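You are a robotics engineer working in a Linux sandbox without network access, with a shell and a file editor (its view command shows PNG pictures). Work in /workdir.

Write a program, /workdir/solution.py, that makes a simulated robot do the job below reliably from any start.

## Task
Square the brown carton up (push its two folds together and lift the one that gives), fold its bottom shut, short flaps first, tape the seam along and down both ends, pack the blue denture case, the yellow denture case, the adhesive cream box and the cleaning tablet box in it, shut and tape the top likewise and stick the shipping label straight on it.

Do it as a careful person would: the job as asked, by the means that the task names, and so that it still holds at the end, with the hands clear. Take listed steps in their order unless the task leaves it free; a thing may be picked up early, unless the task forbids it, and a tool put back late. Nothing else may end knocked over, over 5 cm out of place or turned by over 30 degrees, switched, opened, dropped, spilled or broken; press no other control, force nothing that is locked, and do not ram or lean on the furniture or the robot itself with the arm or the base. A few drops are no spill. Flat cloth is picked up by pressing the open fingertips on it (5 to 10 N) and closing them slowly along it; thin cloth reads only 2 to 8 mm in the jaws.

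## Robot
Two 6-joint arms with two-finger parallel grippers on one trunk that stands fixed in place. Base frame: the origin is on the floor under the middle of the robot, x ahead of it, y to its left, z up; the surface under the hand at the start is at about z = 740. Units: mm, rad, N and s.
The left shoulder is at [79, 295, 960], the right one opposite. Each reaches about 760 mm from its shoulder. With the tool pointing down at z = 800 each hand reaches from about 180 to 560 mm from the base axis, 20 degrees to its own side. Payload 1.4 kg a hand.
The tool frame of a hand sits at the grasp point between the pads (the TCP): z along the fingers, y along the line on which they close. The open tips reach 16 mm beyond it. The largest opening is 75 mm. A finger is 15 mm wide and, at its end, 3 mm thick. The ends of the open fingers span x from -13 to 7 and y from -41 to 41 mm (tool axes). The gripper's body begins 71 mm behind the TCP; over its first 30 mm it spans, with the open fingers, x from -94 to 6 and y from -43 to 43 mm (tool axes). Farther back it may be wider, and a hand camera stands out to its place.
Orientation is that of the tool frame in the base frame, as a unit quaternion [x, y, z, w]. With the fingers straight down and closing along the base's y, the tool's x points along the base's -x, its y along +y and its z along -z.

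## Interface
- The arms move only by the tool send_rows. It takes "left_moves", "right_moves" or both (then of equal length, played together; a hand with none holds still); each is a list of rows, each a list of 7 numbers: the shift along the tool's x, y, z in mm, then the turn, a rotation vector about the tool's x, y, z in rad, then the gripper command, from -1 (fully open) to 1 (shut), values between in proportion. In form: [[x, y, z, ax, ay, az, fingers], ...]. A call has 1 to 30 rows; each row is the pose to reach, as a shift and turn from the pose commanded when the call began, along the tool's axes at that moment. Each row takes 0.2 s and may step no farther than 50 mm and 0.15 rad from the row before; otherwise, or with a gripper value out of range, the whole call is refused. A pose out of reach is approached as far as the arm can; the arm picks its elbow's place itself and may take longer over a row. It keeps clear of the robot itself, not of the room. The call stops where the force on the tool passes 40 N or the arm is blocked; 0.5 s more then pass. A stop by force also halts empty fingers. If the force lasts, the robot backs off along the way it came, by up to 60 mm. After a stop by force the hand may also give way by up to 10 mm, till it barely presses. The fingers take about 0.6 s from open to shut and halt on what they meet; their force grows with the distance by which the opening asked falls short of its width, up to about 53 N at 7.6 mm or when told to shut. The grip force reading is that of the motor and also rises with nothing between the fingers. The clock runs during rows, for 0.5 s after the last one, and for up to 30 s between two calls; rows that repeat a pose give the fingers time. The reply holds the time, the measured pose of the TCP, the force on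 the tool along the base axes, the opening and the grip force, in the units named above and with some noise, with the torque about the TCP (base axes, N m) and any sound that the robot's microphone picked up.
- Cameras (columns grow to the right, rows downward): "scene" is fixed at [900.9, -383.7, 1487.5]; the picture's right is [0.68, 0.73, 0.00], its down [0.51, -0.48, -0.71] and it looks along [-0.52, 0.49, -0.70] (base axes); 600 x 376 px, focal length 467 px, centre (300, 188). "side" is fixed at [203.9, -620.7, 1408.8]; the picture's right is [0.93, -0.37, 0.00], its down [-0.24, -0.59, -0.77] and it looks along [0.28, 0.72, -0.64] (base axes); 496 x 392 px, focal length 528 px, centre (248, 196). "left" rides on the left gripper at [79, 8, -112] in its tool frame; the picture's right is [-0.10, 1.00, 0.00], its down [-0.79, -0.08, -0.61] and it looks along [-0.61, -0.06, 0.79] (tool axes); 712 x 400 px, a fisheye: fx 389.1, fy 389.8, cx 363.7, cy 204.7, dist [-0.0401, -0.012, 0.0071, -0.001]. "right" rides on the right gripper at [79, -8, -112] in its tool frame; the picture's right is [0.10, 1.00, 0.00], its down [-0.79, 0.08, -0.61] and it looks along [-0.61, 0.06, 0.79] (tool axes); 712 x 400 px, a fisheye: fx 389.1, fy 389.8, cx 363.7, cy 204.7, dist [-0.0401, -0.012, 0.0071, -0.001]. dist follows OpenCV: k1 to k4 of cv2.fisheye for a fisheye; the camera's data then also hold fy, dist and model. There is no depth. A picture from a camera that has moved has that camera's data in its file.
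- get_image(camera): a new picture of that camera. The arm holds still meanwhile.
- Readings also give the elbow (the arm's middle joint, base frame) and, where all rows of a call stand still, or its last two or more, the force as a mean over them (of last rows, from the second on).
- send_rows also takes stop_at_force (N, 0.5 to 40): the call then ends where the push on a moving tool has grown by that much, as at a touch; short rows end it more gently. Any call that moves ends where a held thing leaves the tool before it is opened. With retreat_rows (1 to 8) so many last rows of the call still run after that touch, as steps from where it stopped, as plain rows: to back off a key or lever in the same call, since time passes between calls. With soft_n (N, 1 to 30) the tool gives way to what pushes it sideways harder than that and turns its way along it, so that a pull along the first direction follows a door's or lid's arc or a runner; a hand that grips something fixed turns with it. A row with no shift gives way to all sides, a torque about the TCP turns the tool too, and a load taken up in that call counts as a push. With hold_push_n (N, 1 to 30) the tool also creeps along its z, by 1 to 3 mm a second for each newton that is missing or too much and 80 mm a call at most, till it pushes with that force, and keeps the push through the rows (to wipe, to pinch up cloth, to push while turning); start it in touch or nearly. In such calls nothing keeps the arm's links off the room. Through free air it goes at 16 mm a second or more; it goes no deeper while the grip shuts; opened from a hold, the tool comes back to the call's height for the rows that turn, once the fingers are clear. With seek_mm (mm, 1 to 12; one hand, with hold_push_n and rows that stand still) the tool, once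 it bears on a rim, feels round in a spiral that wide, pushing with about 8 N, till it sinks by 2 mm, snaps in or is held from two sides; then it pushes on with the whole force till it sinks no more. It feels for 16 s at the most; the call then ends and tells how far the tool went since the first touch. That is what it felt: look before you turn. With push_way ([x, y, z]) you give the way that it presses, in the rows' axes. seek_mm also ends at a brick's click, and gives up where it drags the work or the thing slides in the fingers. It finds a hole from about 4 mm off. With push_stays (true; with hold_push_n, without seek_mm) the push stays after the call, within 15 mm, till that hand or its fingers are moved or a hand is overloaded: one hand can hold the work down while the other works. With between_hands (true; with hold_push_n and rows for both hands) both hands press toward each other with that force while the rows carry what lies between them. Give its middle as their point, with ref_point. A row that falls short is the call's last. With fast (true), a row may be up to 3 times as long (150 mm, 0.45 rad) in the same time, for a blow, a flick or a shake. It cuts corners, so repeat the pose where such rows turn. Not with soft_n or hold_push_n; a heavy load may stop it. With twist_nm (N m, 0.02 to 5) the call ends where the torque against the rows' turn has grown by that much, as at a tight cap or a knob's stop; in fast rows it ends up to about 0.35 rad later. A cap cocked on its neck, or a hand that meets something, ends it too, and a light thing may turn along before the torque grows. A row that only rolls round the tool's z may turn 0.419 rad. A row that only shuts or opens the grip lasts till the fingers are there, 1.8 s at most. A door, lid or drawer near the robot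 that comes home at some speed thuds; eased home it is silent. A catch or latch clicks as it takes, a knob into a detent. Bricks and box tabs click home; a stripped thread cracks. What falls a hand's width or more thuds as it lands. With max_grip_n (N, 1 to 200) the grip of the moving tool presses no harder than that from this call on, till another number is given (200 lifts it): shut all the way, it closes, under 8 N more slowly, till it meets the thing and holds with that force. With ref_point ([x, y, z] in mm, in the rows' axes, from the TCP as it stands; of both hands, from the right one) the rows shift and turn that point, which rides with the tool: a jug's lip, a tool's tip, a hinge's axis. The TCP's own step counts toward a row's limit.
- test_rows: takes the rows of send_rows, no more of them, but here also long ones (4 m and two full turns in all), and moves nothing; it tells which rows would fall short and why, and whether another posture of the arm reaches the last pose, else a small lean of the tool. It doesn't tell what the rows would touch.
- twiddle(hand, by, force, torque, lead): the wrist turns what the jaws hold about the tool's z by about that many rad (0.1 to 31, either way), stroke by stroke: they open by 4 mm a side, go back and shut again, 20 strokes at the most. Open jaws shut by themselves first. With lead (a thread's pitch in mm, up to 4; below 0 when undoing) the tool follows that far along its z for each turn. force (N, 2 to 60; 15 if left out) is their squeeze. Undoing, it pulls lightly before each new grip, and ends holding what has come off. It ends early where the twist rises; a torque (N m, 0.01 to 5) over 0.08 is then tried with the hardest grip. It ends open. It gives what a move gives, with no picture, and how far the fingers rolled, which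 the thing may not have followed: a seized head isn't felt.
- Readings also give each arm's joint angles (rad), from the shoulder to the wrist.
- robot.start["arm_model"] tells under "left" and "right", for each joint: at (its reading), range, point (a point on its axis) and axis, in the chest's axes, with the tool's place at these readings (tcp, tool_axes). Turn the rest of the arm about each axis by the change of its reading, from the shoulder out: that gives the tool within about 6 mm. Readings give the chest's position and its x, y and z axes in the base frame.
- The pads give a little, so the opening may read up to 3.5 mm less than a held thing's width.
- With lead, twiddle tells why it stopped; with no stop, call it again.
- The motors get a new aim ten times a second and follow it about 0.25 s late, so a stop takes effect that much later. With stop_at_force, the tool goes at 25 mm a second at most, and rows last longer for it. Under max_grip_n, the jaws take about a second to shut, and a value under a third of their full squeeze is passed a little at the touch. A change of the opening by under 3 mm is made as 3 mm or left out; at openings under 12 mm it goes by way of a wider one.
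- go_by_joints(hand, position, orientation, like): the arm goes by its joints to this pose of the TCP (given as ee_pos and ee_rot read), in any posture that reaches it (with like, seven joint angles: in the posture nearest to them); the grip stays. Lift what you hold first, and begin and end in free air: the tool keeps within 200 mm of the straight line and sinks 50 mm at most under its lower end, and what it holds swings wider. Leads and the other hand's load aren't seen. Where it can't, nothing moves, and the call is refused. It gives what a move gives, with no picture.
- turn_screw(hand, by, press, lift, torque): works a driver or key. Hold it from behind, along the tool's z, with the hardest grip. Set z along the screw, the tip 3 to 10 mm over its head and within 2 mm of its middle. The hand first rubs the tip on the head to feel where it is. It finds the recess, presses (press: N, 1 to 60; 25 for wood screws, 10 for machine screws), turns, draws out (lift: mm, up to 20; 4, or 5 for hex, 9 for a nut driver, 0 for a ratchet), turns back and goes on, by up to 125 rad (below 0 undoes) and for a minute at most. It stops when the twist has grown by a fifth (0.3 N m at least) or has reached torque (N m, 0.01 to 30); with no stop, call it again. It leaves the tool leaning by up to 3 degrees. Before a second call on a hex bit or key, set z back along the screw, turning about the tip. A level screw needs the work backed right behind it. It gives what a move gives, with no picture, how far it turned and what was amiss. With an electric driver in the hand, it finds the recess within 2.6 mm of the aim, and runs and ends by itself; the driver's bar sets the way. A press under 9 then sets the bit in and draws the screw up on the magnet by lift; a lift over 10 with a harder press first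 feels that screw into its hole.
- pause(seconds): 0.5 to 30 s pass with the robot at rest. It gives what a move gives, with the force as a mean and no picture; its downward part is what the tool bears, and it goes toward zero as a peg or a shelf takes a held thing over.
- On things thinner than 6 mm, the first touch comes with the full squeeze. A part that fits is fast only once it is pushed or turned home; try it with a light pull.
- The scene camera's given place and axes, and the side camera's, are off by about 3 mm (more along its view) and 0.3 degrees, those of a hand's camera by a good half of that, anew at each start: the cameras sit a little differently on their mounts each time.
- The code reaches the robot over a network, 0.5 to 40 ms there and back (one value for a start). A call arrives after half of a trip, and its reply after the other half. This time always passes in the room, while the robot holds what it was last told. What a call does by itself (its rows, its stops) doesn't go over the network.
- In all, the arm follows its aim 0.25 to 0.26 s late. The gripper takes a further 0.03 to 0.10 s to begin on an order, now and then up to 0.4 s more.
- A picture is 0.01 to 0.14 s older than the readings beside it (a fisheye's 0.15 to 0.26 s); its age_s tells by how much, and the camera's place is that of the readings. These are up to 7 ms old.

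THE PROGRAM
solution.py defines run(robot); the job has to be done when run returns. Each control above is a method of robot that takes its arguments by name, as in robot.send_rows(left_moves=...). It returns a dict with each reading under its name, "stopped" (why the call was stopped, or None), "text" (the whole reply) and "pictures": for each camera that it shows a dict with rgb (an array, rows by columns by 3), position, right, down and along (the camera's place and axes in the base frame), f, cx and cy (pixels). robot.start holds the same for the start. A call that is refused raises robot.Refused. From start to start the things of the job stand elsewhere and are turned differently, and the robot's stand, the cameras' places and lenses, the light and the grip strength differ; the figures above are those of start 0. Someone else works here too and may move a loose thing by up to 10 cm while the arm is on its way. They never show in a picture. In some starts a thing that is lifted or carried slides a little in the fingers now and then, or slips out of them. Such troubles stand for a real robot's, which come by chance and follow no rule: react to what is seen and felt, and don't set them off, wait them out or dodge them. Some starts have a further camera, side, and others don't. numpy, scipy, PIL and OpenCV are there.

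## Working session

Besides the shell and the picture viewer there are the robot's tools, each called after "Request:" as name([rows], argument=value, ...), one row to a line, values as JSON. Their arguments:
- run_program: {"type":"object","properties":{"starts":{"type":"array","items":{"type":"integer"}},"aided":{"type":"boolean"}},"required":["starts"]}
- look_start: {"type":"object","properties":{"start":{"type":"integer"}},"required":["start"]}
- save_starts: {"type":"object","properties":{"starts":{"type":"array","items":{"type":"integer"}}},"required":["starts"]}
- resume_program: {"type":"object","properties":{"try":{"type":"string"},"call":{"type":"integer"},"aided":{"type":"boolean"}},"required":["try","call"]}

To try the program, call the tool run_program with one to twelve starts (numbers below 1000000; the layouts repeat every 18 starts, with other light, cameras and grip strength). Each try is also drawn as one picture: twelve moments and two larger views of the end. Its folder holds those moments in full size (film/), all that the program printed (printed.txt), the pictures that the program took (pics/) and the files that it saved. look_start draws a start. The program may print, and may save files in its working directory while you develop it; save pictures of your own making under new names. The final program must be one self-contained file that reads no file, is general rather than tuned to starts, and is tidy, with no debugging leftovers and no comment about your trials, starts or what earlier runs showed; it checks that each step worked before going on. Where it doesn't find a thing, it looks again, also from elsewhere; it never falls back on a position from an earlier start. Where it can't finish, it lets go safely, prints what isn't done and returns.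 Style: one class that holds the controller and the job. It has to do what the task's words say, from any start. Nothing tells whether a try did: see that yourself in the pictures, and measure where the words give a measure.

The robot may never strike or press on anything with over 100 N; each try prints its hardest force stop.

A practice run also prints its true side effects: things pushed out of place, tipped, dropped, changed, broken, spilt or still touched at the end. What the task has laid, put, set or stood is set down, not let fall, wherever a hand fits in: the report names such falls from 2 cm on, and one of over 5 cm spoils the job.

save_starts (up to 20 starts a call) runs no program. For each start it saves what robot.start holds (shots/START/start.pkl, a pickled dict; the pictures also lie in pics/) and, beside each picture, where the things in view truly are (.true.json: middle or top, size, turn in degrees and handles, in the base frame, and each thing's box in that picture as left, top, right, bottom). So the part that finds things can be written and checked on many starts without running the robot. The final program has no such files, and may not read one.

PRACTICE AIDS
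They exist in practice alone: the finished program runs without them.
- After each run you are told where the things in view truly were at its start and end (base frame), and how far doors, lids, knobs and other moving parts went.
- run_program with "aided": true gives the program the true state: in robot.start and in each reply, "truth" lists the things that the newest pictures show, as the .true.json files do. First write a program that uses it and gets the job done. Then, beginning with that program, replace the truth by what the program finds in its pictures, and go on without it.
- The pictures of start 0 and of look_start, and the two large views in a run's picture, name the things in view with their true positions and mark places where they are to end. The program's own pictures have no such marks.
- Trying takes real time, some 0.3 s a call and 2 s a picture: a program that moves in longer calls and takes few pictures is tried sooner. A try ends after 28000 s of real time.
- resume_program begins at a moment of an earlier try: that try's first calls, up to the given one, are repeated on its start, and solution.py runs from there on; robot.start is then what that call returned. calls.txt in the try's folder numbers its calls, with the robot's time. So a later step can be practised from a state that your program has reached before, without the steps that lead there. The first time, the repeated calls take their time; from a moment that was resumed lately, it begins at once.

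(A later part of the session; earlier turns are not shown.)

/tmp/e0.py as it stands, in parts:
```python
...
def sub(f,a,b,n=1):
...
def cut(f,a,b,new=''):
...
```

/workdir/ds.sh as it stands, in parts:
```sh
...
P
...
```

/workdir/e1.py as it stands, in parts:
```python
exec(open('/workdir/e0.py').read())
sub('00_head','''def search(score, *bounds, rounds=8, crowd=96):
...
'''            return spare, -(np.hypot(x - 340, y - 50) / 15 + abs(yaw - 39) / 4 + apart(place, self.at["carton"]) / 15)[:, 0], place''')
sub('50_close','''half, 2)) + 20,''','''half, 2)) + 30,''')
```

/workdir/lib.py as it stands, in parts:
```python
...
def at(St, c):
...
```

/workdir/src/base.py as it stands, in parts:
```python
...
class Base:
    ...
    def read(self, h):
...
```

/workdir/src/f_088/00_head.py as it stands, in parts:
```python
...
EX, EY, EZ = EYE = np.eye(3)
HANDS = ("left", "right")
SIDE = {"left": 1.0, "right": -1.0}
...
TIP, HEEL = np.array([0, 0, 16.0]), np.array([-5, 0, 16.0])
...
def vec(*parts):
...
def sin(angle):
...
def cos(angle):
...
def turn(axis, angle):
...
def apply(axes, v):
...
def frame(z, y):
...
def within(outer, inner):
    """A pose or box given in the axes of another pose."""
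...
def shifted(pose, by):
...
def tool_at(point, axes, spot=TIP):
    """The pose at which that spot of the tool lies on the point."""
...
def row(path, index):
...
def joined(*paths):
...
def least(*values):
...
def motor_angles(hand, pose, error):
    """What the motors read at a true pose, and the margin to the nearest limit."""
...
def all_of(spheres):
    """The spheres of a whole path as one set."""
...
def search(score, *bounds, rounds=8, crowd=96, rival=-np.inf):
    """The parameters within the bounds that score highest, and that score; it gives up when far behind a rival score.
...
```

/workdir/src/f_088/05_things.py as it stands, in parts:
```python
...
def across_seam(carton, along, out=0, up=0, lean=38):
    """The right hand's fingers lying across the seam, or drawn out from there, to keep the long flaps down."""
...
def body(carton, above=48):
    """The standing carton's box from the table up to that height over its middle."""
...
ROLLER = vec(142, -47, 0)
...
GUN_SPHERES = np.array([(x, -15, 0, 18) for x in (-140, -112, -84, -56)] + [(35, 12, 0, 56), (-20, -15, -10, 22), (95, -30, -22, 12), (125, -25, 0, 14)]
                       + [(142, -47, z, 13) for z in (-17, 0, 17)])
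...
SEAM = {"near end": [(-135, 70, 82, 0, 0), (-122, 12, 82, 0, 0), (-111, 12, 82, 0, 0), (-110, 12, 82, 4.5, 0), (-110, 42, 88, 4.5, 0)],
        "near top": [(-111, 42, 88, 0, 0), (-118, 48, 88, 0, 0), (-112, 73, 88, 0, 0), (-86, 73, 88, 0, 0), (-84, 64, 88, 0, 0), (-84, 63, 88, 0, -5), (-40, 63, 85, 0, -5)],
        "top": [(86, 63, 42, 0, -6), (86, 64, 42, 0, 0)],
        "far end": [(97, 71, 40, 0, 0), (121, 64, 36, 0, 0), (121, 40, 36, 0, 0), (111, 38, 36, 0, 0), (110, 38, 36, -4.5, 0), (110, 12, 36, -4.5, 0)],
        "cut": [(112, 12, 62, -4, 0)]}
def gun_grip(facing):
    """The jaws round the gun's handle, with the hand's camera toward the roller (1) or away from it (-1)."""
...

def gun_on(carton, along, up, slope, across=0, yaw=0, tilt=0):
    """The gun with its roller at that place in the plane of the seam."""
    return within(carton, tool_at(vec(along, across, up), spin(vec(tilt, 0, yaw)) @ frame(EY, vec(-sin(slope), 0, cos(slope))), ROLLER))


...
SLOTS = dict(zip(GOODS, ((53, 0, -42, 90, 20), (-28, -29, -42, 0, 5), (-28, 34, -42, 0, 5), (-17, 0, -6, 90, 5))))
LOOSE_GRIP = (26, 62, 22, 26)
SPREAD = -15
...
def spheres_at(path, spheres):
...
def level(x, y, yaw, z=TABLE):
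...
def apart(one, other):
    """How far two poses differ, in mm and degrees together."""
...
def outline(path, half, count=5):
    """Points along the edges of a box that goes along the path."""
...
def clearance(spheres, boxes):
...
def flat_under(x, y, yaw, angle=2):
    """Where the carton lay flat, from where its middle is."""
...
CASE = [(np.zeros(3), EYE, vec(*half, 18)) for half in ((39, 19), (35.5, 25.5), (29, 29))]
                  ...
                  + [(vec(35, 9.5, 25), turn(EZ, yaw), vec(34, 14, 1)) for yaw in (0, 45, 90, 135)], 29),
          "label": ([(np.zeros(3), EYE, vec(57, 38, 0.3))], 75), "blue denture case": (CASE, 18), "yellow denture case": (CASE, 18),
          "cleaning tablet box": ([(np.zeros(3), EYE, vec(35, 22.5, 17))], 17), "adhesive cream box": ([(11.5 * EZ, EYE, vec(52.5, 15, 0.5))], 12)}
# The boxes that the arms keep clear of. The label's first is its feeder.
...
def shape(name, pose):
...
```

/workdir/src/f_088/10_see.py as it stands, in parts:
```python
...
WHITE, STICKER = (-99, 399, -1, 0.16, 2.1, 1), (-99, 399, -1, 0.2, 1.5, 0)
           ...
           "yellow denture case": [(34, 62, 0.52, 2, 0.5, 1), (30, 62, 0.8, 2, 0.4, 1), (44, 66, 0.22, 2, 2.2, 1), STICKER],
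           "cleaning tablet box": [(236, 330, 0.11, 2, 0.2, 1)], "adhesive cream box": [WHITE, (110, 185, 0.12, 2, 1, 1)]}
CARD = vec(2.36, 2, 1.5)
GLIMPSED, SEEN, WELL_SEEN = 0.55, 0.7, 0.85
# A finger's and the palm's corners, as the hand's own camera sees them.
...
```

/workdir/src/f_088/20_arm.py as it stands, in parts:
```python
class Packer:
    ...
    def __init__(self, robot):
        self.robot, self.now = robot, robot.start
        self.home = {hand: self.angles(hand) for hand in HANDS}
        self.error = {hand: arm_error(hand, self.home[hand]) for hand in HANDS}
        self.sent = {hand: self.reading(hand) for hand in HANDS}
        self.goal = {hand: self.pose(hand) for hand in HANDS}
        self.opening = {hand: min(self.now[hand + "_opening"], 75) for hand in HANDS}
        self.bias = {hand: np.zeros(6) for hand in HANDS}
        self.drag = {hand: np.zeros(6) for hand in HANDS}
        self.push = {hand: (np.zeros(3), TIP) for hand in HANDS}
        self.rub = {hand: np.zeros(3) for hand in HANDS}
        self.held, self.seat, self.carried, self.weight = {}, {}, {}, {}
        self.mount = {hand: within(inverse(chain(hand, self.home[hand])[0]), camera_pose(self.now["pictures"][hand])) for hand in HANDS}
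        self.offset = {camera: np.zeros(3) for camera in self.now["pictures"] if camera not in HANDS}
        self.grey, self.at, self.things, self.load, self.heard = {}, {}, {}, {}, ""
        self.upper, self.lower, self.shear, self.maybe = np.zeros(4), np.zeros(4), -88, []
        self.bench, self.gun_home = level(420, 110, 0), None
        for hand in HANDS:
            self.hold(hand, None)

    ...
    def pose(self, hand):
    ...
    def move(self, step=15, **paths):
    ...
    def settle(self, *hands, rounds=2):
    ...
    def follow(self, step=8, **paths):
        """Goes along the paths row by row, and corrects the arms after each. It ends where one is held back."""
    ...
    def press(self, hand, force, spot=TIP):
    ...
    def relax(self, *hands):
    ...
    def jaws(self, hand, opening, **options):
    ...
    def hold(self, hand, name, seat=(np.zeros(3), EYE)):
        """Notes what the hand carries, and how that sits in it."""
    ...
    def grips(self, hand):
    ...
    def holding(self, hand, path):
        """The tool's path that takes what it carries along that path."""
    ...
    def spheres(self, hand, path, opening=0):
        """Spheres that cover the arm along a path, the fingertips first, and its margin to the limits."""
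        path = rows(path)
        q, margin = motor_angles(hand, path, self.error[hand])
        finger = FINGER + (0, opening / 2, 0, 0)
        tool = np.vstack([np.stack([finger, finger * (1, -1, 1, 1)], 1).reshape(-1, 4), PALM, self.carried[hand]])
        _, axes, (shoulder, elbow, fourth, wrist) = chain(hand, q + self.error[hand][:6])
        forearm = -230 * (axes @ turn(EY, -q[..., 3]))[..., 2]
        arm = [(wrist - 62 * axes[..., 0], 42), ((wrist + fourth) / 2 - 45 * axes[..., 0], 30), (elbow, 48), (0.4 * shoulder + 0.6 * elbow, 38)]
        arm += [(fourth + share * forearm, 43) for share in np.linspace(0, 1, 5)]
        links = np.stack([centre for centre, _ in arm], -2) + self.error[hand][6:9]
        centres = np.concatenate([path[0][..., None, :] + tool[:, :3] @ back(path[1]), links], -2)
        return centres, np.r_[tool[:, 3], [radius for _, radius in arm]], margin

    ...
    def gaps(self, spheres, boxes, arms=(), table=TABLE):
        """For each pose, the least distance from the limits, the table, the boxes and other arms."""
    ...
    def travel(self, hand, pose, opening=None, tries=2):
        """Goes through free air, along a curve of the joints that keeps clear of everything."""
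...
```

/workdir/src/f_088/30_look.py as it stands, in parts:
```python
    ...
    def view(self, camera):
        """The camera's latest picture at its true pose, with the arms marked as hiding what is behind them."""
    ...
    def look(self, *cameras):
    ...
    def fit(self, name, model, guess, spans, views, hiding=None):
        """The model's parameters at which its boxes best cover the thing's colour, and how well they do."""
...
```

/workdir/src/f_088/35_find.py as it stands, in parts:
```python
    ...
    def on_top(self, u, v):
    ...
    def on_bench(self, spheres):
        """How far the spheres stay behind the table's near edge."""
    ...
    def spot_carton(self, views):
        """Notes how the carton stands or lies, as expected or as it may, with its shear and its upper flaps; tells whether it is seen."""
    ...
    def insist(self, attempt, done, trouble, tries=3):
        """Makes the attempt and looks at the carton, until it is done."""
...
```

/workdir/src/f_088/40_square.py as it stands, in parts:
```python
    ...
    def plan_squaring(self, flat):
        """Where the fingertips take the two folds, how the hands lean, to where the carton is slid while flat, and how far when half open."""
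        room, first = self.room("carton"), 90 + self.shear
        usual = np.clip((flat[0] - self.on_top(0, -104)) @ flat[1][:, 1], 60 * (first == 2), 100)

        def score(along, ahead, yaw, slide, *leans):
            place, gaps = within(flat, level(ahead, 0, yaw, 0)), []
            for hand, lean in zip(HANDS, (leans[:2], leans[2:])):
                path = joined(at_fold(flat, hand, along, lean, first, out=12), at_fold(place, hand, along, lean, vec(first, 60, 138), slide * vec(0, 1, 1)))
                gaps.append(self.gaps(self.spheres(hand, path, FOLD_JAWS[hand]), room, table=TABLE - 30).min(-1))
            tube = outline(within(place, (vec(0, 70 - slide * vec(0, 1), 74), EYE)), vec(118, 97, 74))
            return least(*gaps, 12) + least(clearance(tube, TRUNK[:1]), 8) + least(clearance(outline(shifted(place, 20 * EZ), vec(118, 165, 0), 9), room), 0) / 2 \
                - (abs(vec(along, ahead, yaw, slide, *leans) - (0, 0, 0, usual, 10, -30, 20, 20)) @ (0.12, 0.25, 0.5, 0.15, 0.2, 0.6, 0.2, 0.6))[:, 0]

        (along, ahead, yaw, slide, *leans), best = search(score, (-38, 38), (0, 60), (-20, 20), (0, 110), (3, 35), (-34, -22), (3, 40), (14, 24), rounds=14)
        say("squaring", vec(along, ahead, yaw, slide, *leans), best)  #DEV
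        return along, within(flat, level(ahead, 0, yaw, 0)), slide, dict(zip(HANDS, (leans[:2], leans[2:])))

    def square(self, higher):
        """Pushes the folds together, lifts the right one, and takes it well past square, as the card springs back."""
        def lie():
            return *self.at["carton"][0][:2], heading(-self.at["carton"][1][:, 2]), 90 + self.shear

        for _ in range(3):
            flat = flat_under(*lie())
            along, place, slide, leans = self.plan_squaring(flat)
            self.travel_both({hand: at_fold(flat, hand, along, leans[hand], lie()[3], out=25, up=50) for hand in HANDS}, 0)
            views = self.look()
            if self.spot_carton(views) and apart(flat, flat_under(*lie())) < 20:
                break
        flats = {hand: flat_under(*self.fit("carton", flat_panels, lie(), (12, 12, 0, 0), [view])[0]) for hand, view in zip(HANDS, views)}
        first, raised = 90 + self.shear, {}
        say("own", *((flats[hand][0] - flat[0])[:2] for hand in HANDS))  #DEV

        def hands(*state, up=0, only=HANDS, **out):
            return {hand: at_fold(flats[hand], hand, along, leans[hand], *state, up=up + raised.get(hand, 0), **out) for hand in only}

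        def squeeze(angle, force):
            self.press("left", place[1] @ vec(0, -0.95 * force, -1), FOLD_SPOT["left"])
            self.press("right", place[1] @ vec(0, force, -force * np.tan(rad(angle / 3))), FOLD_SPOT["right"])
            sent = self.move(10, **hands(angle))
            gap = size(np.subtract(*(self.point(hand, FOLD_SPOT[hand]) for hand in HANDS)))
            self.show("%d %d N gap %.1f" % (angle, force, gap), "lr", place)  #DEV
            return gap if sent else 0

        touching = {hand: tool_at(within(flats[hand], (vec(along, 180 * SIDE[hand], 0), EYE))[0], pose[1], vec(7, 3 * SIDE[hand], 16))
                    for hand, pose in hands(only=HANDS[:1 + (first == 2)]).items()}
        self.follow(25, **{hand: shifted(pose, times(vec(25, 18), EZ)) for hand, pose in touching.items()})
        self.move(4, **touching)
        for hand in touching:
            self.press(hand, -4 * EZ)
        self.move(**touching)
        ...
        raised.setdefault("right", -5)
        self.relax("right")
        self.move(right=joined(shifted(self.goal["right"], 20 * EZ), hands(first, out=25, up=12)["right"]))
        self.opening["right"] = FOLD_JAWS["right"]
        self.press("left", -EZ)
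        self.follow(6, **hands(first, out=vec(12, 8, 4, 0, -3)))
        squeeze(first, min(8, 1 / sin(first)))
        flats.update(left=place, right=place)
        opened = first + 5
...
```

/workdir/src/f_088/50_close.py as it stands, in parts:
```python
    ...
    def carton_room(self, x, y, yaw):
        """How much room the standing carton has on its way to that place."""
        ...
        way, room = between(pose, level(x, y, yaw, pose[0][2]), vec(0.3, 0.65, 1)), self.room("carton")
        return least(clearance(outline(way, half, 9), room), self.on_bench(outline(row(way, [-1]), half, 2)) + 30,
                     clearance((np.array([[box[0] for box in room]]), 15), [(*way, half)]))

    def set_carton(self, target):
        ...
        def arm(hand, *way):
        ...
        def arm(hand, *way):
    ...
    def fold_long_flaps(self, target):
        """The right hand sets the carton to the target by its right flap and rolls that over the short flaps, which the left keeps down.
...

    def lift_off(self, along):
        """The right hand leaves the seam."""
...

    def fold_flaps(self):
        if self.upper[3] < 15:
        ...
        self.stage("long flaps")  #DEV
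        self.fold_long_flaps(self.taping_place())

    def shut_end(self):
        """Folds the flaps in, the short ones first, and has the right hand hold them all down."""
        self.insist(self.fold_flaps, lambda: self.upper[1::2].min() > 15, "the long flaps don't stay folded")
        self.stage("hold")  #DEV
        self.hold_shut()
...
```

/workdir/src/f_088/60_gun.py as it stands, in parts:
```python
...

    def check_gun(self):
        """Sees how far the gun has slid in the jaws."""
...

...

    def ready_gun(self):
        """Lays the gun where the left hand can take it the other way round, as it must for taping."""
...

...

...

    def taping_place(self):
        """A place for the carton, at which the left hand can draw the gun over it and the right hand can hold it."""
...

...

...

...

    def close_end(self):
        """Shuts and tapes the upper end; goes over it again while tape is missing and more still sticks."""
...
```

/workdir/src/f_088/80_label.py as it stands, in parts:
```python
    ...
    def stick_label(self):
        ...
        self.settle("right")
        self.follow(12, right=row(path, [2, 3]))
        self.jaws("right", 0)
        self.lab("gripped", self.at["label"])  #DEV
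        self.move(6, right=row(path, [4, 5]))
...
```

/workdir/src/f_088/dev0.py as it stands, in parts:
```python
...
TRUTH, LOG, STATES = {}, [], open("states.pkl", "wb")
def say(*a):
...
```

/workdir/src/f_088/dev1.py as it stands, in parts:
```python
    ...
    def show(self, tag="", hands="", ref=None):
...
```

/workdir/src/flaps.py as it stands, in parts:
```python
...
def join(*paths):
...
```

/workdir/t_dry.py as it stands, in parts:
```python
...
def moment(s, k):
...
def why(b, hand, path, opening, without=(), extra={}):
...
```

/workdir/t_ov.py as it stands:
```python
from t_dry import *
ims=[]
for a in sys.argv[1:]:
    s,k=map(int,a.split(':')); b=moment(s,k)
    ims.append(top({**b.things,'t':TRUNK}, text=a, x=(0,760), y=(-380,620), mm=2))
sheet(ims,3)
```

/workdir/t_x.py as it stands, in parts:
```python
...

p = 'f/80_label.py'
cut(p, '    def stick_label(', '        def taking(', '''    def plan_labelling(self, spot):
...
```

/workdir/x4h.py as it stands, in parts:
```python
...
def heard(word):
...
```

```bash
cd /workdir
cat e0.py; python3 dg.py 088 | cut -c1-260; cat fake.py | head -80; cat t_dry.py
```

```text
import sys; sys.path.insert(0,'/workdir')
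import re
def sub(f,a,b,n=1):
    p='/workdir/f/'+f+'.py'; s=open(p).read(); assert s.count(a)>=1,(f,a); assert n!=1 or s.count(a)==1,(f,a,s.count(a)); open(p,'w').write(s.replace(a,b))
def cut(f,a,b,new=''):
    p='/workdir/f/'+f+'.py'; s=open(p).read(); i=s.index(a); j=s.index(b,i) if b else len(s); open(p,'w').write(s[:i]+new+s[j:]); return s[i:j]
== 48 (L12): Sq92 Sq126 {MOVED 165 brown carton [ -8. -11. 0.] -1 [283, 246]} G172 Up194 |L217 sh217 mv217 {MOVED 224 adhesive cream box [ 7. -18. 0.] 0 [468, 292]} sp236 lo280 ho336 g358 t371 {373 the left forearm leant on something, up to 5 N} {374 the left 
   !!731 TROUBLE the carton doesn't get to its place
   |L742 sh742 mv742 mv759 mv776 
   !!793 TROUBLE the carton doesn't get to its place
   |L804 sh804 mv804 mv821 mv838 sp855 lo897 |L952 lo952 ho985 g1008 t1022 {BLOCKED 1094 28.6} {BLOCKED 1095 28.8} <0/0/6/1/0> ho1115 g1137 t1151 <2/3/8/2/0S> La1250 {MOVED 1268 label feeder [18. 6. 19.] 5 [370, 105]} {MOVED 1272 brown carton [-21. 4. 0.] -5 [
   !!1280 TROUBLE the label stays on its feeder
   La1291 {BLOCKED 1302 56.1} 
   !!1316 TROUBLE the label stays on its feeder
   La1327 {BLOCKED 1334 36.4} 
   !!1348 TROUBLE the label stays on its feeder
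   La1359 {BLOCKED 1366 37.5} 
   !!1379 TROUBLE the label stays on its feeder
   
   !!1383 FAILED the label stays on its feeder
   rg1383 END1412
== 51 (L15): Sq91 G144 Up166 |L189 sh189 mv189 sp207 lo251 ho306 g328 t341 <1/2/8/3/0S> ho439 g461 t474 <1/2S/8/2/0S> Tu572 Tu602 sp630 Y645 B677 T707 mv707 C754 |L783 sh783 mv783 lo827 ho882 g904 t917 <2/3/8/2/2SS> La1018 rg1103 END1132
== 56 (L2): Sq92 G144 Up166 |L188 sh188 mv188 sp206 lo250 ho308 g330 t343 <2/3/8/2/0S> Tu441 Tu471 sp499 B514 Y544 mv544 T591 C621 |L651 sh651 mv651 lo695 ho750 g772 t786 <3/2/8/2/3SSS> La884 rg969 END998
== 57 (L3): Sq91 {MOVED 138 brown carton [ 3. -13. 0.] 0 [288, 241]} G145 Up167 |L190 sh190 mv190 sp208 lo250 ho305 g328 t341 <2/2/8/2/1S> Tu440 Tu469 sp497 B512 Y542 T571 mv571 {595 the left upper arm leant on something, up to 12 N} {596 the left upper arm le
== 61 (L7): Sq90 {110 stopped in row 1 (left hand): the force on the tool passed its limit a} {BLOCKED 112 1.7 0.0} Sq124 {MOVED 171 brown carton [ 3. -14. 0.] 0 [293, 238]} G178 Up200 |L224 sh224 mv224 sp242 lo286 ho341 g363 t376 {BLOCKED 443 41.5} {BLOCKED 4
   !!467 TROUBLE the right arm finds no way
   ho478 
   !!478 TROUBLE the right arm finds no way
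   ho489 
   !!489 TROUBLE the right arm finds no way
   ho500 
   !!500 TROUBLE the right arm finds no way
   
   !!504 FAILED the right arm finds no way
   rg504 END533
== 63 (L9): Sq91 G144 Up166 |L189 sh189 mv189 sp207 lo253 ho308 g330 t343 <2/3/8/2/1S> Tu441 Tu470 sp498 T513 T545 B575 mv575 B624 Y656 {666 stopped in row 8 (left hand): the held thing left the tool; the comman} Y683 {694 stopped in row 6 (left hand): the hel
== 67 (L13): Sq91 G144 Up166 |L189 sh189 mv189 sp207 lo253 ho308 g330 t344 <1/3/8/1/1S> ho444 g466 t480 <2/2/8/2/0S> Tu579 Tu608 sp636 B651 mv651 {MOVED 669 blue denture case [12. 50. 0.] 1 [83, 515]} {MOVED 670 blue denture case [10. 40. 0.] -1 [88, 557]} B70
== 71 (L17): Sq92 G144 Up166 |L189 sh189 mv189 sp207 lo251 ho306 g328 t341 <2/3/8/2/0S> Tu439 Tu468 sp497 T512 Y542 B572 mv572 {609 left hand out of reach, approached as far as the arm can: row 1 (row 1} B625 C655 |L683 sh683 mv683 lo727 ho782 g804 t817 {BLOCK
"""An ideal robot for offline use."""
import sys, json, time, pickle, numpy as np
from scipy.spatial.transform import Rotation as Rot
class Fake:
    Refused = KeyError
    def __init__(s, start=5):
        s.start = pickle.load(open('shots/%d/start.pkl' % start, 'rb'))
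        s.P = {h: (np.array(s.start[h + '_ee_pos']), Rot.from_quat(s.start[h + '_ee_rot']).as_matrix()) for h in ('left', 'right')}; s.truth = []; s.t = 0
    def reply(s):
        import solution as S
        r = dict(stopped=None, text="", pictures=s.start['pictures'], truth=s.truth, time=s.t)
        for h, (p, R) in s.P.items():
            r.update({h + "_ee_pos": list(p), h + "_ee_rot": list(Rot.from_matrix(R).as_quat()), h + "_opening": 31.0, h + "_grip_force": 0, h + "_contact_force": [0, 0, 0],
                      h + "_joint angles": np.insert(np.radians(S.solve(h, (p, R))[0]), 2, 0)})
        return r
    def send_rows(s, left_moves=None, right_moves=None, **k):
        s.t += 0.5 + 0.2 * len(left_moves or right_moves)
        for h, m in (("left", left_moves), ("right", right_moves)):
            if m:
                a = np.vstack([np.zeros(7), m]); assert len(m) <= 30 and np.linalg.norm(np.diff(a[:, :3], axis=0), axis=1).max() < 50
                assert (Rot.from_rotvec(a[1:, 3:6]) * Rot.from_rotvec(a[:-1, 3:6]).inv()).magnitude().max() < .15
                p, R = s.P[h]; s.P[h] = p + R @ m[-1][:3], R @ Rot.from_rotvec(m[-1][3:6]).as_matrix()
        return s.reply()
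    def go_by_joints(s, hand, position, orientation, **k):
        s.P[hand] = np.array(position), Rot.from_quat(orientation).as_matrix(); return s.reply()
    def pause(s, seconds): s.t += seconds; return s.reply()
    def get_image(s, **k): return s.reply()
"""Plans the whole job on true layouts, with an ideal robot and perfect sight."""
from lib import *
import time
def ideal(s):
    b = layout(s); r = b.robot
    b.spot = lambda name, v: b.put(name, b.at[name]) or True; b.look = lambda *a: [{'clear nearby': 0}] * 2
    b.spot_carton = lambda v: True; b.fit = lambda name, model, guess, *a: (vec(*guess), 0.6); b.show = b.lab = b.peek = lambda *a: None
    def square(h):
        flat = flat_under(*b.at['carton'][0][:2], heading(-b.at['carton'][1][:, 2])); _, place, slide, _ = b.plan_squaring(flat); b.shear = 0
        b.put_carton(lying(within(place, (-slide * EY, EYE)), 90))
    b.square = square; tape = b.tape; b.tape = lambda: tape() + 10
    for n in GOODS: S.EVER[n] = dict(centre=np.zeros(3), tilt=0)
    b.point = lambda hand, spot=TIP: within(b.goal[hand], (spot, EYE))[0]; b.behind = lambda h: 0; b.correct = lambda h: None; b.press = lambda *a: None
    return b
def dry(s, first=1, last=11):
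    b = ideal(s)
    for k in range(first, min(last, 10)):
        pickle.dump({k: v for k, v in vars(b).items() if not callable(v)}, open('/workdir/dry/%d_%d.pkl' % (s, k), 'wb'))
        S.FIRST, S.LAST = k, k + 1 + (k == 9 and last > 10); b.work()
    return b
def moment(s, k):
    b = ideal(s); vars(b).update(pickle.load(open('/workdir/dry/%d_%d.pkl' % (s, k), 'rb'))); return b
def why(b, hand, path, opening, without=(), extra={}):
    sp = b.spheres(hand, path, opening); q = motor_angles(hand, rows(path), b.error[hand])[0]
    out = {'margin': (sp[2].min(), q[sp[2].argmin()].round()), 'table': ((sp[0][..., 2] - sp[1]).min() - TABLE, '')}
    for n, bs in {**b.things, 'trunk': TRUNK, **extra}.items():
        if bs and n not in without:
            g = np.array([box_gap(sp, x) for x in bs]); k = np.unravel_index(g.argmin(), g.shape); out[n] = (g.min(), 'box %d row %d sph %d' % (k[0], k[-2], k[-1]))
    print(hand, *['%s %.1f %s;' % (n[:8], *v) for n, v in sorted(out.items(), key=lambda t: t[1][0])[:5]])
if __name__ == '__main__':
    for s in map(int, sys.argv[1:]):
        t = time.time(); print('start', s); b = dry(s); print(round(time.time() - t), 's real', round(b.robot.t), 's sim')
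```

```bash
cd /workdir && cat > e.py <<'E'
exec(open('/workdir/e0.py').read())
sub('20_arm','(elbow, 48)','(elbow, 56)')
sub('50_close','''        return least(clearance(outline(way, half, 9), room), self.on_bench(outline(row(way, [-1]), half, 2)) + 30,
                     clearance((np.array([[box[0] for box in room]]), 15), [(*way, half)]))
''','''        corners = np.hstack([outline(box[:2], box[2], 2)[0] for box in room]), 0
        return least(clearance(outline(way, half, 9), room), clearance(corners, [(*way, half)]), self.on_bench(outline(row(way, [-1]), half, 2)) + 30)
''')
cut('50_close','    def lift_off','    def fold_flaps','''    def lift_off(self):
        """The right hand leaves the seam, straight up from where it is."""
        self.relax("right")
        self.move(right=shifted(self.pose("right"), apply(self.at["carton"][1], vec(0, vec(0, 0, 0, -93), vec(4, 4, 28, 55)))))

''')
sub('50_close','''        self.fold_long_flaps(self.taping_place())
''','''        self.station = self.taping_place()
        self.fold_long_flaps(self.station)
''')
sub('50_close','''        self.insist(self.fold_flaps, lambda: self.upper[1::2].min() > 15, "the long flaps don't stay folded")
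''','''        def folded():
            return self.upper.min() > 70 or self.upper[1::2].min() > 15 and apart(self.at["carton"], self.station) < 45

        self.insist(self.fold_flaps, folded, "the long flaps don't stay folded")
''')
sub('20_arm','self.bench, self.gun_home = level(420, 110, 0), None','self.bench = self.station = level(420, 110, 0)\n        self.gun_home = None')
cut('05_things','def gun_on','GOODS = ','''def gun_on(carton, along, up, slope, swing):
    """The gun with its roller at that place in the plane of the seam. Toward the ends it is swung out of that plane, to ease the arm."""
    return within(carton, tool_at(vec(along, 0, up), turn(EZ, swing * along / 110) @ frame(EY, vec(-sin(slope), 0, cos(slope))), ROLLER))


''')
sub('05_things','LOOSE_GRIP = (26, 62, 22, 26)','LOOSE_GRIP = (26, 62, 16, 26)')
sub('10_see','''"adhesive cream box": [WHITE, (110, 185, 0.12, 2, 1, 1)]}''','''"adhesive cream box": [WHITE, (110, 185, 0.12, 2, 1, 1)],
           "tape": [(15, 44, 0.55, 2, 0.7, 1), (10, 44, 0.1, 2, 1.9, 1)]}''')
sub('10_see','GLIMPSED, SEEN, WELL_SEEN = 0.55, 0.7, 0.85','FAINT, GLIMPSED, SEEN, WELL_SEEN = 0.4, 0.55, 0.7, 0.85')
cut('60_gun','    def check_gun','    def ready_gun','''    def check_gun(self, views):
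        """Sees with the hand's own camera how far the gun has slid in the jaws, and with the other's how its roller has swung."""
        def seat(slid, sunk, swung):
            return within((vec(slid, 0, sunk), turn(EY, swung)), self.seat["left"])

        def seen(name, *off):
            return shape(name, within(self.pose("left"), seat(*off)))

        if not self.grips("left"):
            raise RuntimeError("the tape gun has left the jaws")
        own, other = ([{**view, "clear": view["clear nearby"]}] for view in views[:2])
        (slid, *_), quality = self.fit("gun", lambda *off: seen("gun", *off), (0, 0, 0), (12, 6, 12), own, [])
        slid *= quality > FAINT
        first = quality  #DEV
        (swung,), quality = self.fit("tape", lambda swung: seen("tape", slid, 0, swung), [0], [7], other, [])
        self.hold("left", "gun", seat(slid, 0, swung * (quality > FAINT)))
        g, t = within(self.pose("left"), self.seat["left"]), TRUTH.get("red tape gun")  #DEV
        e0, e1 = ((vec(*t["centre"]) - g[0]) @ g[1], (vec(*t["handles"][0]) - g[0]) @ g[1]) if t else (EX, -EX)  #DEV
        say("  held", self.calls, slid, "q%d" % (100 * first), swung, "q%d" % (100 * quality), "true x", e0[0] - 2.4, "roller", e0[2] + (e0[2] - e1[2]) * 142 / (e0[0] - e1[0]))  #DEV

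''')
sub('05_things','''          "label": ([(np.zeros(3), EYE, vec(57, 38, 0.3))], 75), "blue denture case": (CASE, 18), "yellow denture case": (CASE, 18),
''','''          "tape": ([(ROLLER - 6 * EX, EYE, vec(16, 9, 24))], 29), "label": ([(np.zeros(3), EYE, vec(57, 38, 0.3))], 75),
          "blue denture case": (CASE, 18), "yellow denture case": (CASE, 18),
''')
cut('60_gun','    def taping_place','    def close_end','''    def taping_room(self, carton, swing):
        """How much room the gun and the left arm have along the seam."""
        gun, room = gun_on(carton, *np.vstack(list(SEAM.values())).T[:3], swing), self.room("carton")
        return least(self.gaps(self.spheres("left", within(gun, gun_grip(1))), room).min(-1), clearance(spheres_at(gun, GUN_SPHERES), room))

    def taping_place(self):
        """A place for the carton, at which the left hand can draw the gun over it and the right hand can hold it."""
        room, high = self.room("carton"), self.at["carton"][0][2]
        taking = all_of(self.spheres("left", joined(*(within(self.at["gun"], gun_grip(facing)) for facing in (1, -1))), 55))

        def score(x, y, yaw, swing):
            place = level(x, y, yaw, high)
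            holder = self.spheres("right", across_seam(place, vec(15, 15, -15), vec(-30, 92, 14), vec(60, 50, 0), vec(58, 38, 38)), 14)
            if len(x) == 1: say("   ", self.taping_room(place, swing)[0], self.gaps(holder, room).min(), self.carton_room(x, y, yaw)[0], clearance(taking, [body(place, 100)])[0])  #DEV
            return least(self.taping_room(place, swing), self.gaps(holder, room).min(-1), self.carton_room(x, y, yaw), clearance(taking, [body(place, 100)]),
                         40 - 2.5 * swing[:, 0]) - (np.hypot(x - 390, y - 40) / 20 + abs(yaw - 28) / 5 + swing / 2)[:, 0]

        where, best = search(score, (300, 500), (-120, 260), (0, 45), (0, 12), crowd=48, rounds=12)
        say("station", where, best); best < 15 and score(*where[:, None, None])  #DEV
        return level(*where[:3], high)

    def tape(self):
        """Draws the gun up the near end, along the seam and down the far end, and tips it there to cut.
        Tells how often the tape was heard to run on each of the three."""
        def gun(*where):
            swings = np.arange(13)
            swing = np.argmax(least(self.taping_room(self.at["carton"], swings[:, None]), 10) - swings / 2)
            self.swing = swing  #DEV
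            return self.holding("left", gun_on(self.at["carton"], *where, swing))

        def roll(part):
            self.heard = ""
            for *where, along, up in SEAM[part]:
                self.press("left", self.at["carton"][1] @ vec(along, 0, up), within(self.seat["left"], (ROLLER, EYE))[0])
                self.follow(12 if along or up else 25, left=gun(*where))
                self.show("tape", "l", self.at["carton"])  #DEV
            sounds.append(self.heard.replace("heard: ", "").replace("rip", "r").replace("snap", "S")); say("swing", self.swing) if self.swing and "end" in part else 0  #DEV
            return self.heard.count("rip")

        sounds = []  #DEV
        near = top = 0
        for spare in 2, 1, 0:
            self.travel("left", gun(*SEAM["near end"][0][:3]))
            self.settle("left", rounds=1)
            views = self.look()
            self.check_gun(views)
            self.spot_carton(views[1:])
            near, top = near + roll("near end"), top + roll("near top")
            if top > 1 and near >= spare:
                break
            self.relax("left")
            self.move(left=gun(vec(-40, -40, -135), vec(64, 85, 85), 85))
        else:
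            raise RuntimeError("the tape doesn't stick")
        self.lift_off()
        top += roll("top")
        self.move(right=across_seam(self.at["carton"], -15, vec(100, 14), vec(50, 25)))
        self.follow(12, right=across_seam(self.at["carton"], -15, 14, 3))
        self.press("right", -11 * EZ, HEEL)
        self.settle("right", rounds=1)
        self.spot_carton(self.look("right", *self.offset))
        far = roll("far end") + roll("cut")
        self.relax("left")
        self.move(left=gun(vec(114, 150, 150), vec(12, 12, 90), 58))
        self.lift_off()
        say("TAPED", " / ".join(sounds))  #DEV
        return vec(near, top, far)

''')
sub('80_label','''        self.follow(12, right=row(path, [2, 3]))
        self.jaws("right", 0)
''','''        for _ in range(3):
            self.follow(12, right=row(path, [2, 3]))
            if self.jaws("right", 0) < 1.2:
                break
            self.jaws("right", 24)
            path = shifted(path, -7 * self.at["label"][1][:, 0])
            self.move(right=row(path, 2))
''')
sub('40_square','place, gaps = within(flat, level(ahead, 0, yaw, 0)), []','place, gaps = within(flat, level(ahead, 10, yaw, 0)), []')
sub('40_square','return along, within(flat, level(ahead, 0, yaw, 0)), slide','return along, within(flat, level(ahead, 10, yaw, 0)), slide')
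sub('40_square','np.clip((flat[0] - self.on_top(0, -104)) @ flat[1][:, 1], 60 * (first == 2), 100)','np.clip((flat[0] - self.on_top(0, -114)) @ flat[1][:, 1], 70 * (first == 2), 110)')
sub('40_square','(-20, 20), (0, 110)','(-20, 20), (0, 120)')
sub('40_square','''        flats = {hand: flat_under(*self.fit("carton", flat_panels, lie(), (12, 12, 0, 0), [view])[0]) for hand, view in zip(HANDS, views)}
''','''        # The left fingertips stand a little off their fold, and the right ones slide the carton up to them.
        flats = {hand: within(flat_under(*self.fit("carton", flat_panels, lie(), (12, 12, 0, 0), [view])[0]), (10 * EY, EYE)) for hand, view in zip(HANDS, views)}
''')
sub('40_square','vec(along, 180 * SIDE[hand], 0)','vec(along, 180 * SIDE[hand] - 10, 0)')
sub('40_square','hands(first, out=25, up=12)["right"]','hands(first, out=35, up=12)["right"]')
sub('40_square','''        self.press("left", -EZ)
        self.follow(6, **hands(first, out=vec(12, 8, 4, 0, -3)))
''','''        self.follow(6, **hands(first, out=vec(22, 13, -3), only=["right"]))
''')
E
python3 e.py && sed -i "s/b.look = lambda \*a: \[{'clear nearby': 0}\] \* 2/b.look = lambda *a: [{'clear nearby': 0}] * 2; r.text = 'heard: rip'; b.noted = lambda *a: setattr(b, 'calls', 0)/" t_dry.py && sed -i 's/text="", pictures/text=getattr(s, "text", ""), pictures/' fake.py && ./r.sh 0 11 && time ./dry.sh 1 11 9 12 && ./ds.sh 9 12
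```

```text
9: hoist:10 Cr21 pair2:-1 clR:2 Cl25 clR:5 blL:-20 blL:-20 fL:12 blL:11 yeL:-32 yeL:-32 fL:0 yeL:11 adR:12 Cl25 
12: hoist:-20 squaring:-18.1 station:-20.7 Cr14 station:-20.7 pinch:-28.1 Tr-5[48,-4,-4.] Tl-9[44,-7,-7.] pinch:-1.3 clL:12 blL:11 yeL:11 adR:10 station:-8.8 Cl25 station:-9.2 Tl0[25,-7,-7.] 
real	3m34.260s
user	5m55.161s
sys	0m27.621s
```

```bash
cd /workdir && grep -v "^pair\|label at\|^TAPED" dry/12.txt | cut -c1-200 | head -70; python3 t_ov.py 12:1 12:5 12:6 12:7 12:8 12:9
```

```text
STAGE 0 0s the carton doesn't come square
squaring [ 16.4   7.5 -10.8 119.4   4.  -29.2  40.   20.4] -18.1
STAGE 0 8s END
STAGE 0 8s gun rest [ 25.4 267.6 -34.3] 29
STAGE 0 32s END
STAGE 0 32s the carton doesn't stand on its end
STAGE 0 66s END
STAGE 0 66s END
STAGE 0 66s the long flaps don't stay folded
STAGE 0 66s the short flaps don't stay folded
station [353.1 181.8  29.6   9. ] -20.7
    -8.4 -8.3 -8.6 229.1
STAGE 0 66s the carton doesn't get to its place
set [353.1 181.8  29.6] right 14.8
watch left [390.   28.2  -0.5 -90.3] 1.9
STAGE 0 100s the long flaps don't stay out
STAGE 0 180s long flaps
station [353.1 181.8  29.6   9. ] -20.7
    -8.4 -8.3 -8.6 229.1
long [ 75.  -75.  -30.2   0.6  18.6] 14.9
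second [ -2.3  16.7 -20.  102.9 -15.2   1.5] 12.9
STAGE 0 250s hold
STAGE 0 277s take gun
STAGE 0 290s tape
  held 0 0.0 q60 0.0 q60 true x -1.4 roller 0.0
swing 12
swing 12
STAGE 0 382s END
STAGE 0 382s the carton doesn't turn over
pinch 29.6 [390.4 189.6  29.5  49.6 163.7  45.2  94.9] -28.1
    -6.0 -5.8 143.6 -0.9 -20.7
travel right -5 [48. -4. -4.]
travel left -9 [44. -7. -7.]
STAGE 0 418s the carton doesn't turn over
pinch 29.5 [352.  237.8  22.7  54.4 149.9  50.9 100. ] -1.3
    11.8 11.4 143.1 15.5 -4.7
STAGE 0 454s END
STAGE 0 454s the long flaps don't stay out
STAGE 0 476s cleaning tablet box
plan cleaning tablet box left 12.0
width 31.0
     item [-387.2 -117.8 -782. ] 0
     in [-28.  34.   0.] q60
  inside [-416.  -84. -791.] [0]
STAGE 0 514s blue denture case
plan blue denture case left 11.4
width 31.0
     item [-469.5 -103.3 -783. ] 0
     in [53.  0. 90.] q60
  inside [-416.  -84. -791.] [-416.  -84. -791.] [0, 0]
STAGE 0 557s yellow denture case
plan yellow denture case left 11.3
width 31.0
     item [-385.2  -54.8 -783. ] 0
     in [-28. -29.   0.] q60
  inside [-416.  -84. -791.] [-416.  -84. -791.] [-416.  -84. -791.] [0, 0, 0]
STAGE 0 598s adhesive cream box
plan adhesive cream box right 10.7
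width 31.0
     item [-399.5  -83.3 -810.5] 0
     in [-17.   0.  90.] q60
  inside [-416.  -84. -791.] [-416.  -84. -791.] [-416.  -84. -791.] [-416.  -84. -791.] [0, 0, 0, 0]
STAGE 0 636s END
STAGE 0 636s the long flaps don't stay folded
STAGE 0 636s the short flaps don't stay folded
station [391.8 166.3  27.8   4.4] -8.8
    -0.3 -0.0 -0.1 273.9
STAGE 0 636s the carton doesn't get to its place
set [391.8 166.3  27.8] left 25.0
STAGE 0 697s long flaps
```

View /workdir/v/a.png

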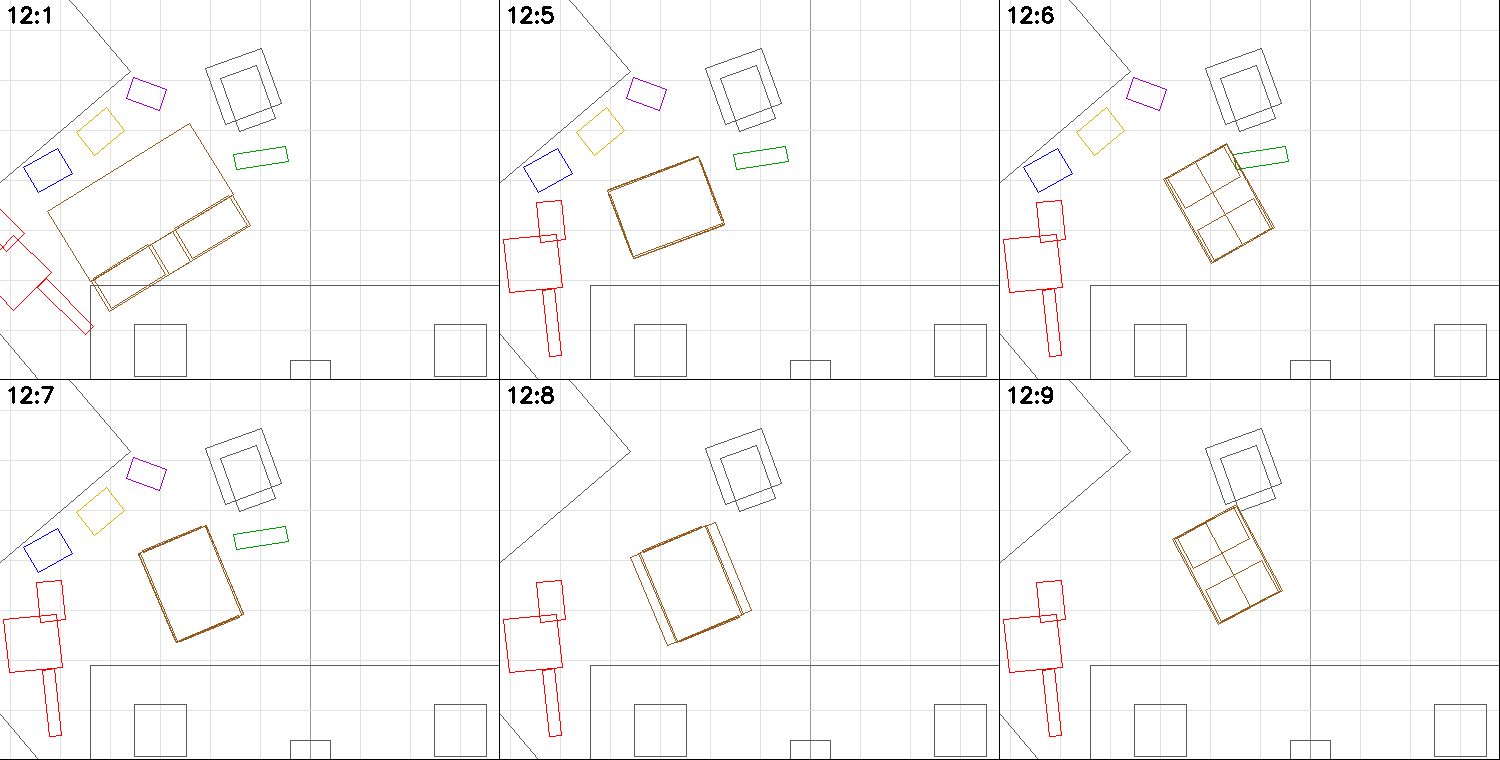

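```bash
cd /workdir && cat > t.py <<'E'
from t_dry import *
b=moment(12,8)
for w in [(391.8,166.3,27.8,4.4),(380,200,28,0),(380,200,28,12),(380,230,28,12),(380,230,15,12),(380,230,40,12),(380,230,15,0)]:
    place=level(*w[:3],790); gun=gun_on(place,*np.vstack(list(SEAM.values())).T[:3],w[3]); print(w)
    why(b,'left',within(gun,gun_grip(1)),0,('carton',))
    why(b,'right',across_seam(place, vec(15, 15, -15), vec(-30, 92, 14), vec(60, 50, 0), vec(58, 38, 38)),14,('carton',))
b=moment(12,5)
for w in [(353,182,29.6,9),(360,220,28,12),(360,220,15,0)]:
    place=level(*w[:3],859); gun=gun_on(place,*np.vstack(list(SEAM.values())).T[:3],w[3]); print(w)
    why(b,'left',within(gun,gun_grip(1)),0,('carton',))
    why(b,'right',across_seam(place, vec(15, 15, -15), vec(-30, 92, 14), vec(60, 50, 0), vec(58, 38, 38)),14,('carton',))
E
python3 t.py
```

```text
(391.8, 166.3, 27.8, 4.4)
left trunk -0.4 box 2 row 1 sph 52; margin 3.8 [ 16. -26. 171. -57.  39.   8.]; wall 26.3 box 0 row 7 sph 50; lever 67.5 box 0 row 7 sph 50; leaflet 83.0 box 0 row 19 sph 28;
right margin 2.0 [32. 69. 28. 78. 51. 96.]; trunk 51.5 box 3 row 2 sph 51; label 59.7 box 1 row 0 sph 24; table 96.8 ; gun 295.6 box 2 row 0 sph 2;
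(380, 200, 28, 0)
left trunk -25.6 box 2 row 1 sph 52; margin -0.5 [  8. -41. 176. -46.  36.   8.]; wall 4.2 box 0 row 6 sph 50; lever 17.6 box 0 row 6 sph 50; leaflet 70.6 box 0 row 19 sph 28;
right margin -3.0 [ 45.  70.  38.  44.  35. 121.]; trunk 54.5 box 3 row 2 sph 51; label 60.4 box 1 row 2 sph 28; table 96.8 ; gun 263.5 box 2 row 0 sph 2;
(380, 200, 28, 12)
left margin 4.3 [  2. -24. 171. -58.  17.   8.]; trunk 6.5 box 2 row 5 sph 52; wall 52.6 box 0 row 7 sph 50; lever 76.7 box 0 row 7 sph 50; leaflet 78.4 box 0 row 19 sph 28;
right margin -3.0 [ 45.  70.  38.  44.  35. 121.]; trunk 54.5 box 3 row 2 sph 51; label 60.4 box 1 row 2 sph 28; table 96.8 ; gun 263.5 box 2 row 0 sph 2;
(380, 230, 28, 12)
left margin 4.8 [ -8. -24. 170. -56.   7.   7.]; trunk 7.5 box 2 row 1 sph 52; leaflet 62.5 box 0 row 19 sph 28; wall 78.0 box 0 row 7 sph 50; lever 92.0 box 0 row 7 sph 50;
right margin -8.8 [ 39.  77.  14.  80.  52. 103.]; label 53.7 box 1 row 2 sph 28; trunk 63.1 box 3 row 2 sph 51; table 96.8 ; gun 236.5 box 2 row 0 sph 2;
(380, 230, 15, 12)
left margin -59.1 [ -17.    8.  134.  127.   15. -177.]; trunk 46.9 box 0 row 1 sph 47; leaflet 61.0 box 0 row 19 sph 28; table 124.5 ; label 144.6 box 0 row 19 sph 2;
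right margin -23.9 [ 49.  62.  56.  17.  44. 142.]; trunk 46.3 box 3 row 1 sph 51; label 73.6 box 1 row 2 sph 28; table 96.8 ; gun 238.6 box 2 row 0 sph 2;
(380, 230, 40, 12)
left trunk -9.9 box 2 row 1 sph 52; margin 1.7 [  4. -32. 173. -53.  30.   8.]; wall 31.7 box 0 row 6 sph 50; lever 47.9 box 0 row 7 sph 50; leaflet 76.0 box 0 row 19 sph 28;
right margin -37.2 [39. 78. 14. 88. 51. 88.]; label 43.1 box 1 row 2 sph 24; trunk 68.8 box 3 row 1 sph 51; table 96.8 ; gun 237.0 box 2 row 0 sph 2;
(380, 230, 15, 0)
left margin -67.5 [ -16.   81.   14.  155.    1. -133.]; trunk 29.3 box 0 row 1 sph 47; leaflet 45.9 box 0 row 19 sph 38; table 114.9 ; label 129.6 box 0 row 19 sph 2;
right margin -23.9 [ 49.  62.  56.  17.  44. 142.]; trunk 46.3 box 3 row 1 sph 51; label 73.6 box 1 row 2 sph 28; table 96.8 ; gun 238.6 box 2 row 0 sph 2;
(353, 182, 29.6, 9)
left wall -8.3 box 0 row 6 sph 50; lever 9.3 box 0 row 6 sph 50; margin 13.8 [ 13. -52. 161. -20.  33.   8.]; trunk 19.6 box 2 row 6 sph 51; leaflet 142.5 box 0 row 19 sph 28;
right margin -1.4 [ 46.  57.  48.  48.  35. 119.]; trunk 43.8 box 3 row 2 sph 51; label 129.3 box 1 row 2 sph 24; adhesive 143.6 box 0 row 2 sph 24; table 165.8 ;
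(360, 220, 28, 12)
left margin 7.7 [ -6. -44. 159. -26.  10.   7.]; trunk 23.1 box 2 row 7 sph 51; lever 47.3 box 0 row 6 sph 50; wall 50.5 box 0 row 6 sph 50; leaflet 119.8 box 0 row 19 sph 28;
right margin -8.0 [ 39.  69.  14.  87.  52. 104.]; trunk 51.1 box 3 row 2 sph 51; label 119.4 box 1 row 2 sph 24; adhesive 142.8 box 0 row 2 sph 24; table 165.8 ;
(360, 220, 15, 0)
left margin -36.2 [-15.  71.  14. 113.  -0. -55.]; trunk 49.3 box 2 row 7 sph 51; leaflet 69.4 box 0 row 19 sph 48; wall 135.8 box 0 row 7 sph 50; lever 144.2 box 0 row 7 sph 51;
right margin -24.8 [ 49.  51.  61.  23.  45. 143.]; trunk 41.5 box 3 row 1 sph 51; label 135.4 box 1 row 2 sph 24; adhesive 145.8 box 0 row 2 sph 24; table 165.8 ;
```

```bash
cd /workdir && cat > t.py <<'E'
from t_dry import *
def across_seam(carton, along, out=0, up=0, lean=38, skew=0):
    return within(within(carton, level(along,0,skew,0)), tool_at(vec(0, 16 - out, 46 + up), frame(vec(0, sin(lean), -cos(lean)), EX), HEEL))
b=moment(12,8)
sk=np.arange(-30,31,10)
for z in 790,859:
  for w in [(390,40,28),(390,40,10),(390,40,45),(450,40,28),(450,120,28),(392,166,28),(380,200,28),(380,230,28),(350,230,28),(350,230,40)]:
    place=level(*w,z)
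    p=across_seam(place, vec(15, 15, -15), vec(-30, 92, 14), vec(60, 50, 0), vec(58, 38, 38),sk[:,None])
    m=motor_angles('right',p,b.error['right'])[1]
    print(z,w,*[np.int32(r) for r in m])
E
python3 t.py
```

```text
790 (390, 40, 28) [-25   0 -12] [-12  13   0] [ 4 26 13] [23 16 26] [12 -8 27] [-19 -19  12] [-28 -38  -6]
790 (390, 40, 10) [-43 -26 -36] [-33 -11 -23] [-22   2 -11] [-8 17  2] [ 9 29 15] [28 12 28] [  6 -15  24]
790 (390, 40, 45) [-1 22 10] [16 22 23] [22  2 30] [ -6 -16  16] [-26 -32   0] [-33 -49 -17] [-39 -65 -21]
790 (450, 40, 28) [-21   2  -8] [-6 16  4] [10 17 18] [ 7 -8 21] [-13 -27   5] [-30 -47 -10] [-45 -66 -24]
790 (450, 120, 28) [-29  -8 -17] [-17   5  -5] [-2  7  7] [ -5 -16   6] [-26 -39 -10] [-46 -60 -27] [-63 -80 -42]
790 (392, 166, 28) [-36 -18 -26] [-26  -4 -14] [-13   9  -2] [ 2  1 10] [-10 -22   2] [-32 -44 -15] [-51 -65 -31]
790 (380, 200, 28) [-39 -23 -30] [-30  -9 -18] [-18   4  -6] [-3 -1  6] [-14 -24  -3] [-36 -47 -20] [-56 -69 -37]
790 (380, 230, 28) [-41 -25 -32] [-31 -12 -21] [-20   0  -9] [-6 -8  3] [-23 -32 -12] [-44 -55 -30] [-65 -78 -46]
790 (350, 230, 28) [-43 -28 -35] [-34 -15 -23] [-23  -1 -11] [-9  3  0] [-11 -20  -1] [-32 -43 -18] [-53 -66 -35]
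790 (350, 230, 40) [-32 -12 -21] [-21   0  -8] [-6 -1  3] [-15 -24  -4] [-37 -48 -22] [-57 -70 -39] [-75 -91 -54]
859 (390, 40, 28) [-25   0 -12] [-11  13   0] [ 4 19 13] [23  1 26] [  0 -21  14] [-27 -28   0] [-35 -46 -21]
859 (390, 40, 10) [-43 -26 -36] [-33 -11 -23] [-22   3 -11] [-7 17  2] [ 9 15 15] [20 -3 26] [ -7 -22  12]
859 (390, 40, 45) [-1 22 10] [16  8 23] [  9 -19  18] [-23 -23   3] [-33 -40 -20] [-40 -57 -24] [-45 -72 -28]
859 (450, 40, 28) [-20   2  -8] [-6 16  5] [10  3 18] [ -4 -15  14] [-19 -36 -11] [-36 -56 -17] [-50 -73 -30]
859 (450, 120, 28) [-29  -8 -17] [-17   5  -5] [-2 -2  7] [-12 -25   0] [-33 -47 -17] [-52 -68 -33] [-68 -88 -48]
859 (392, 166, 28) [-36 -18 -26] [-26  -4 -14] [-13   9  -2] [ 2 -8 11] [-17 -31  -4] [-38 -53 -21] [-56 -73 -37]
859 (380, 200, 28) [-39 -23 -30] [-29  -9 -18] [-17   4  -6] [ -2 -11   6] [-21 -33  -9] [-42 -56 -26] [-61 -77 -43]
859 (380, 230, 28) [-41 -25 -32] [-31 -12 -21] [-20   1  -8] [ -9 -18  -2] [-29 -41 -19] [-50 -64 -36] [-70 -85 -52]
859 (350, 230, 28) [-43 -28 -35] [-34 -15 -23] [-23  -1 -11] [-9 -6  0] [-17 -29  -8] [-38 -52 -25] [-59 -74 -41]
859 (350, 230, 40) [-32 -12 -21] [-20   0  -8] [ -6 -11   3] [-22 -34 -11] [-43 -56 -28] [-63 -78 -44] [-80 -98 -60]
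```

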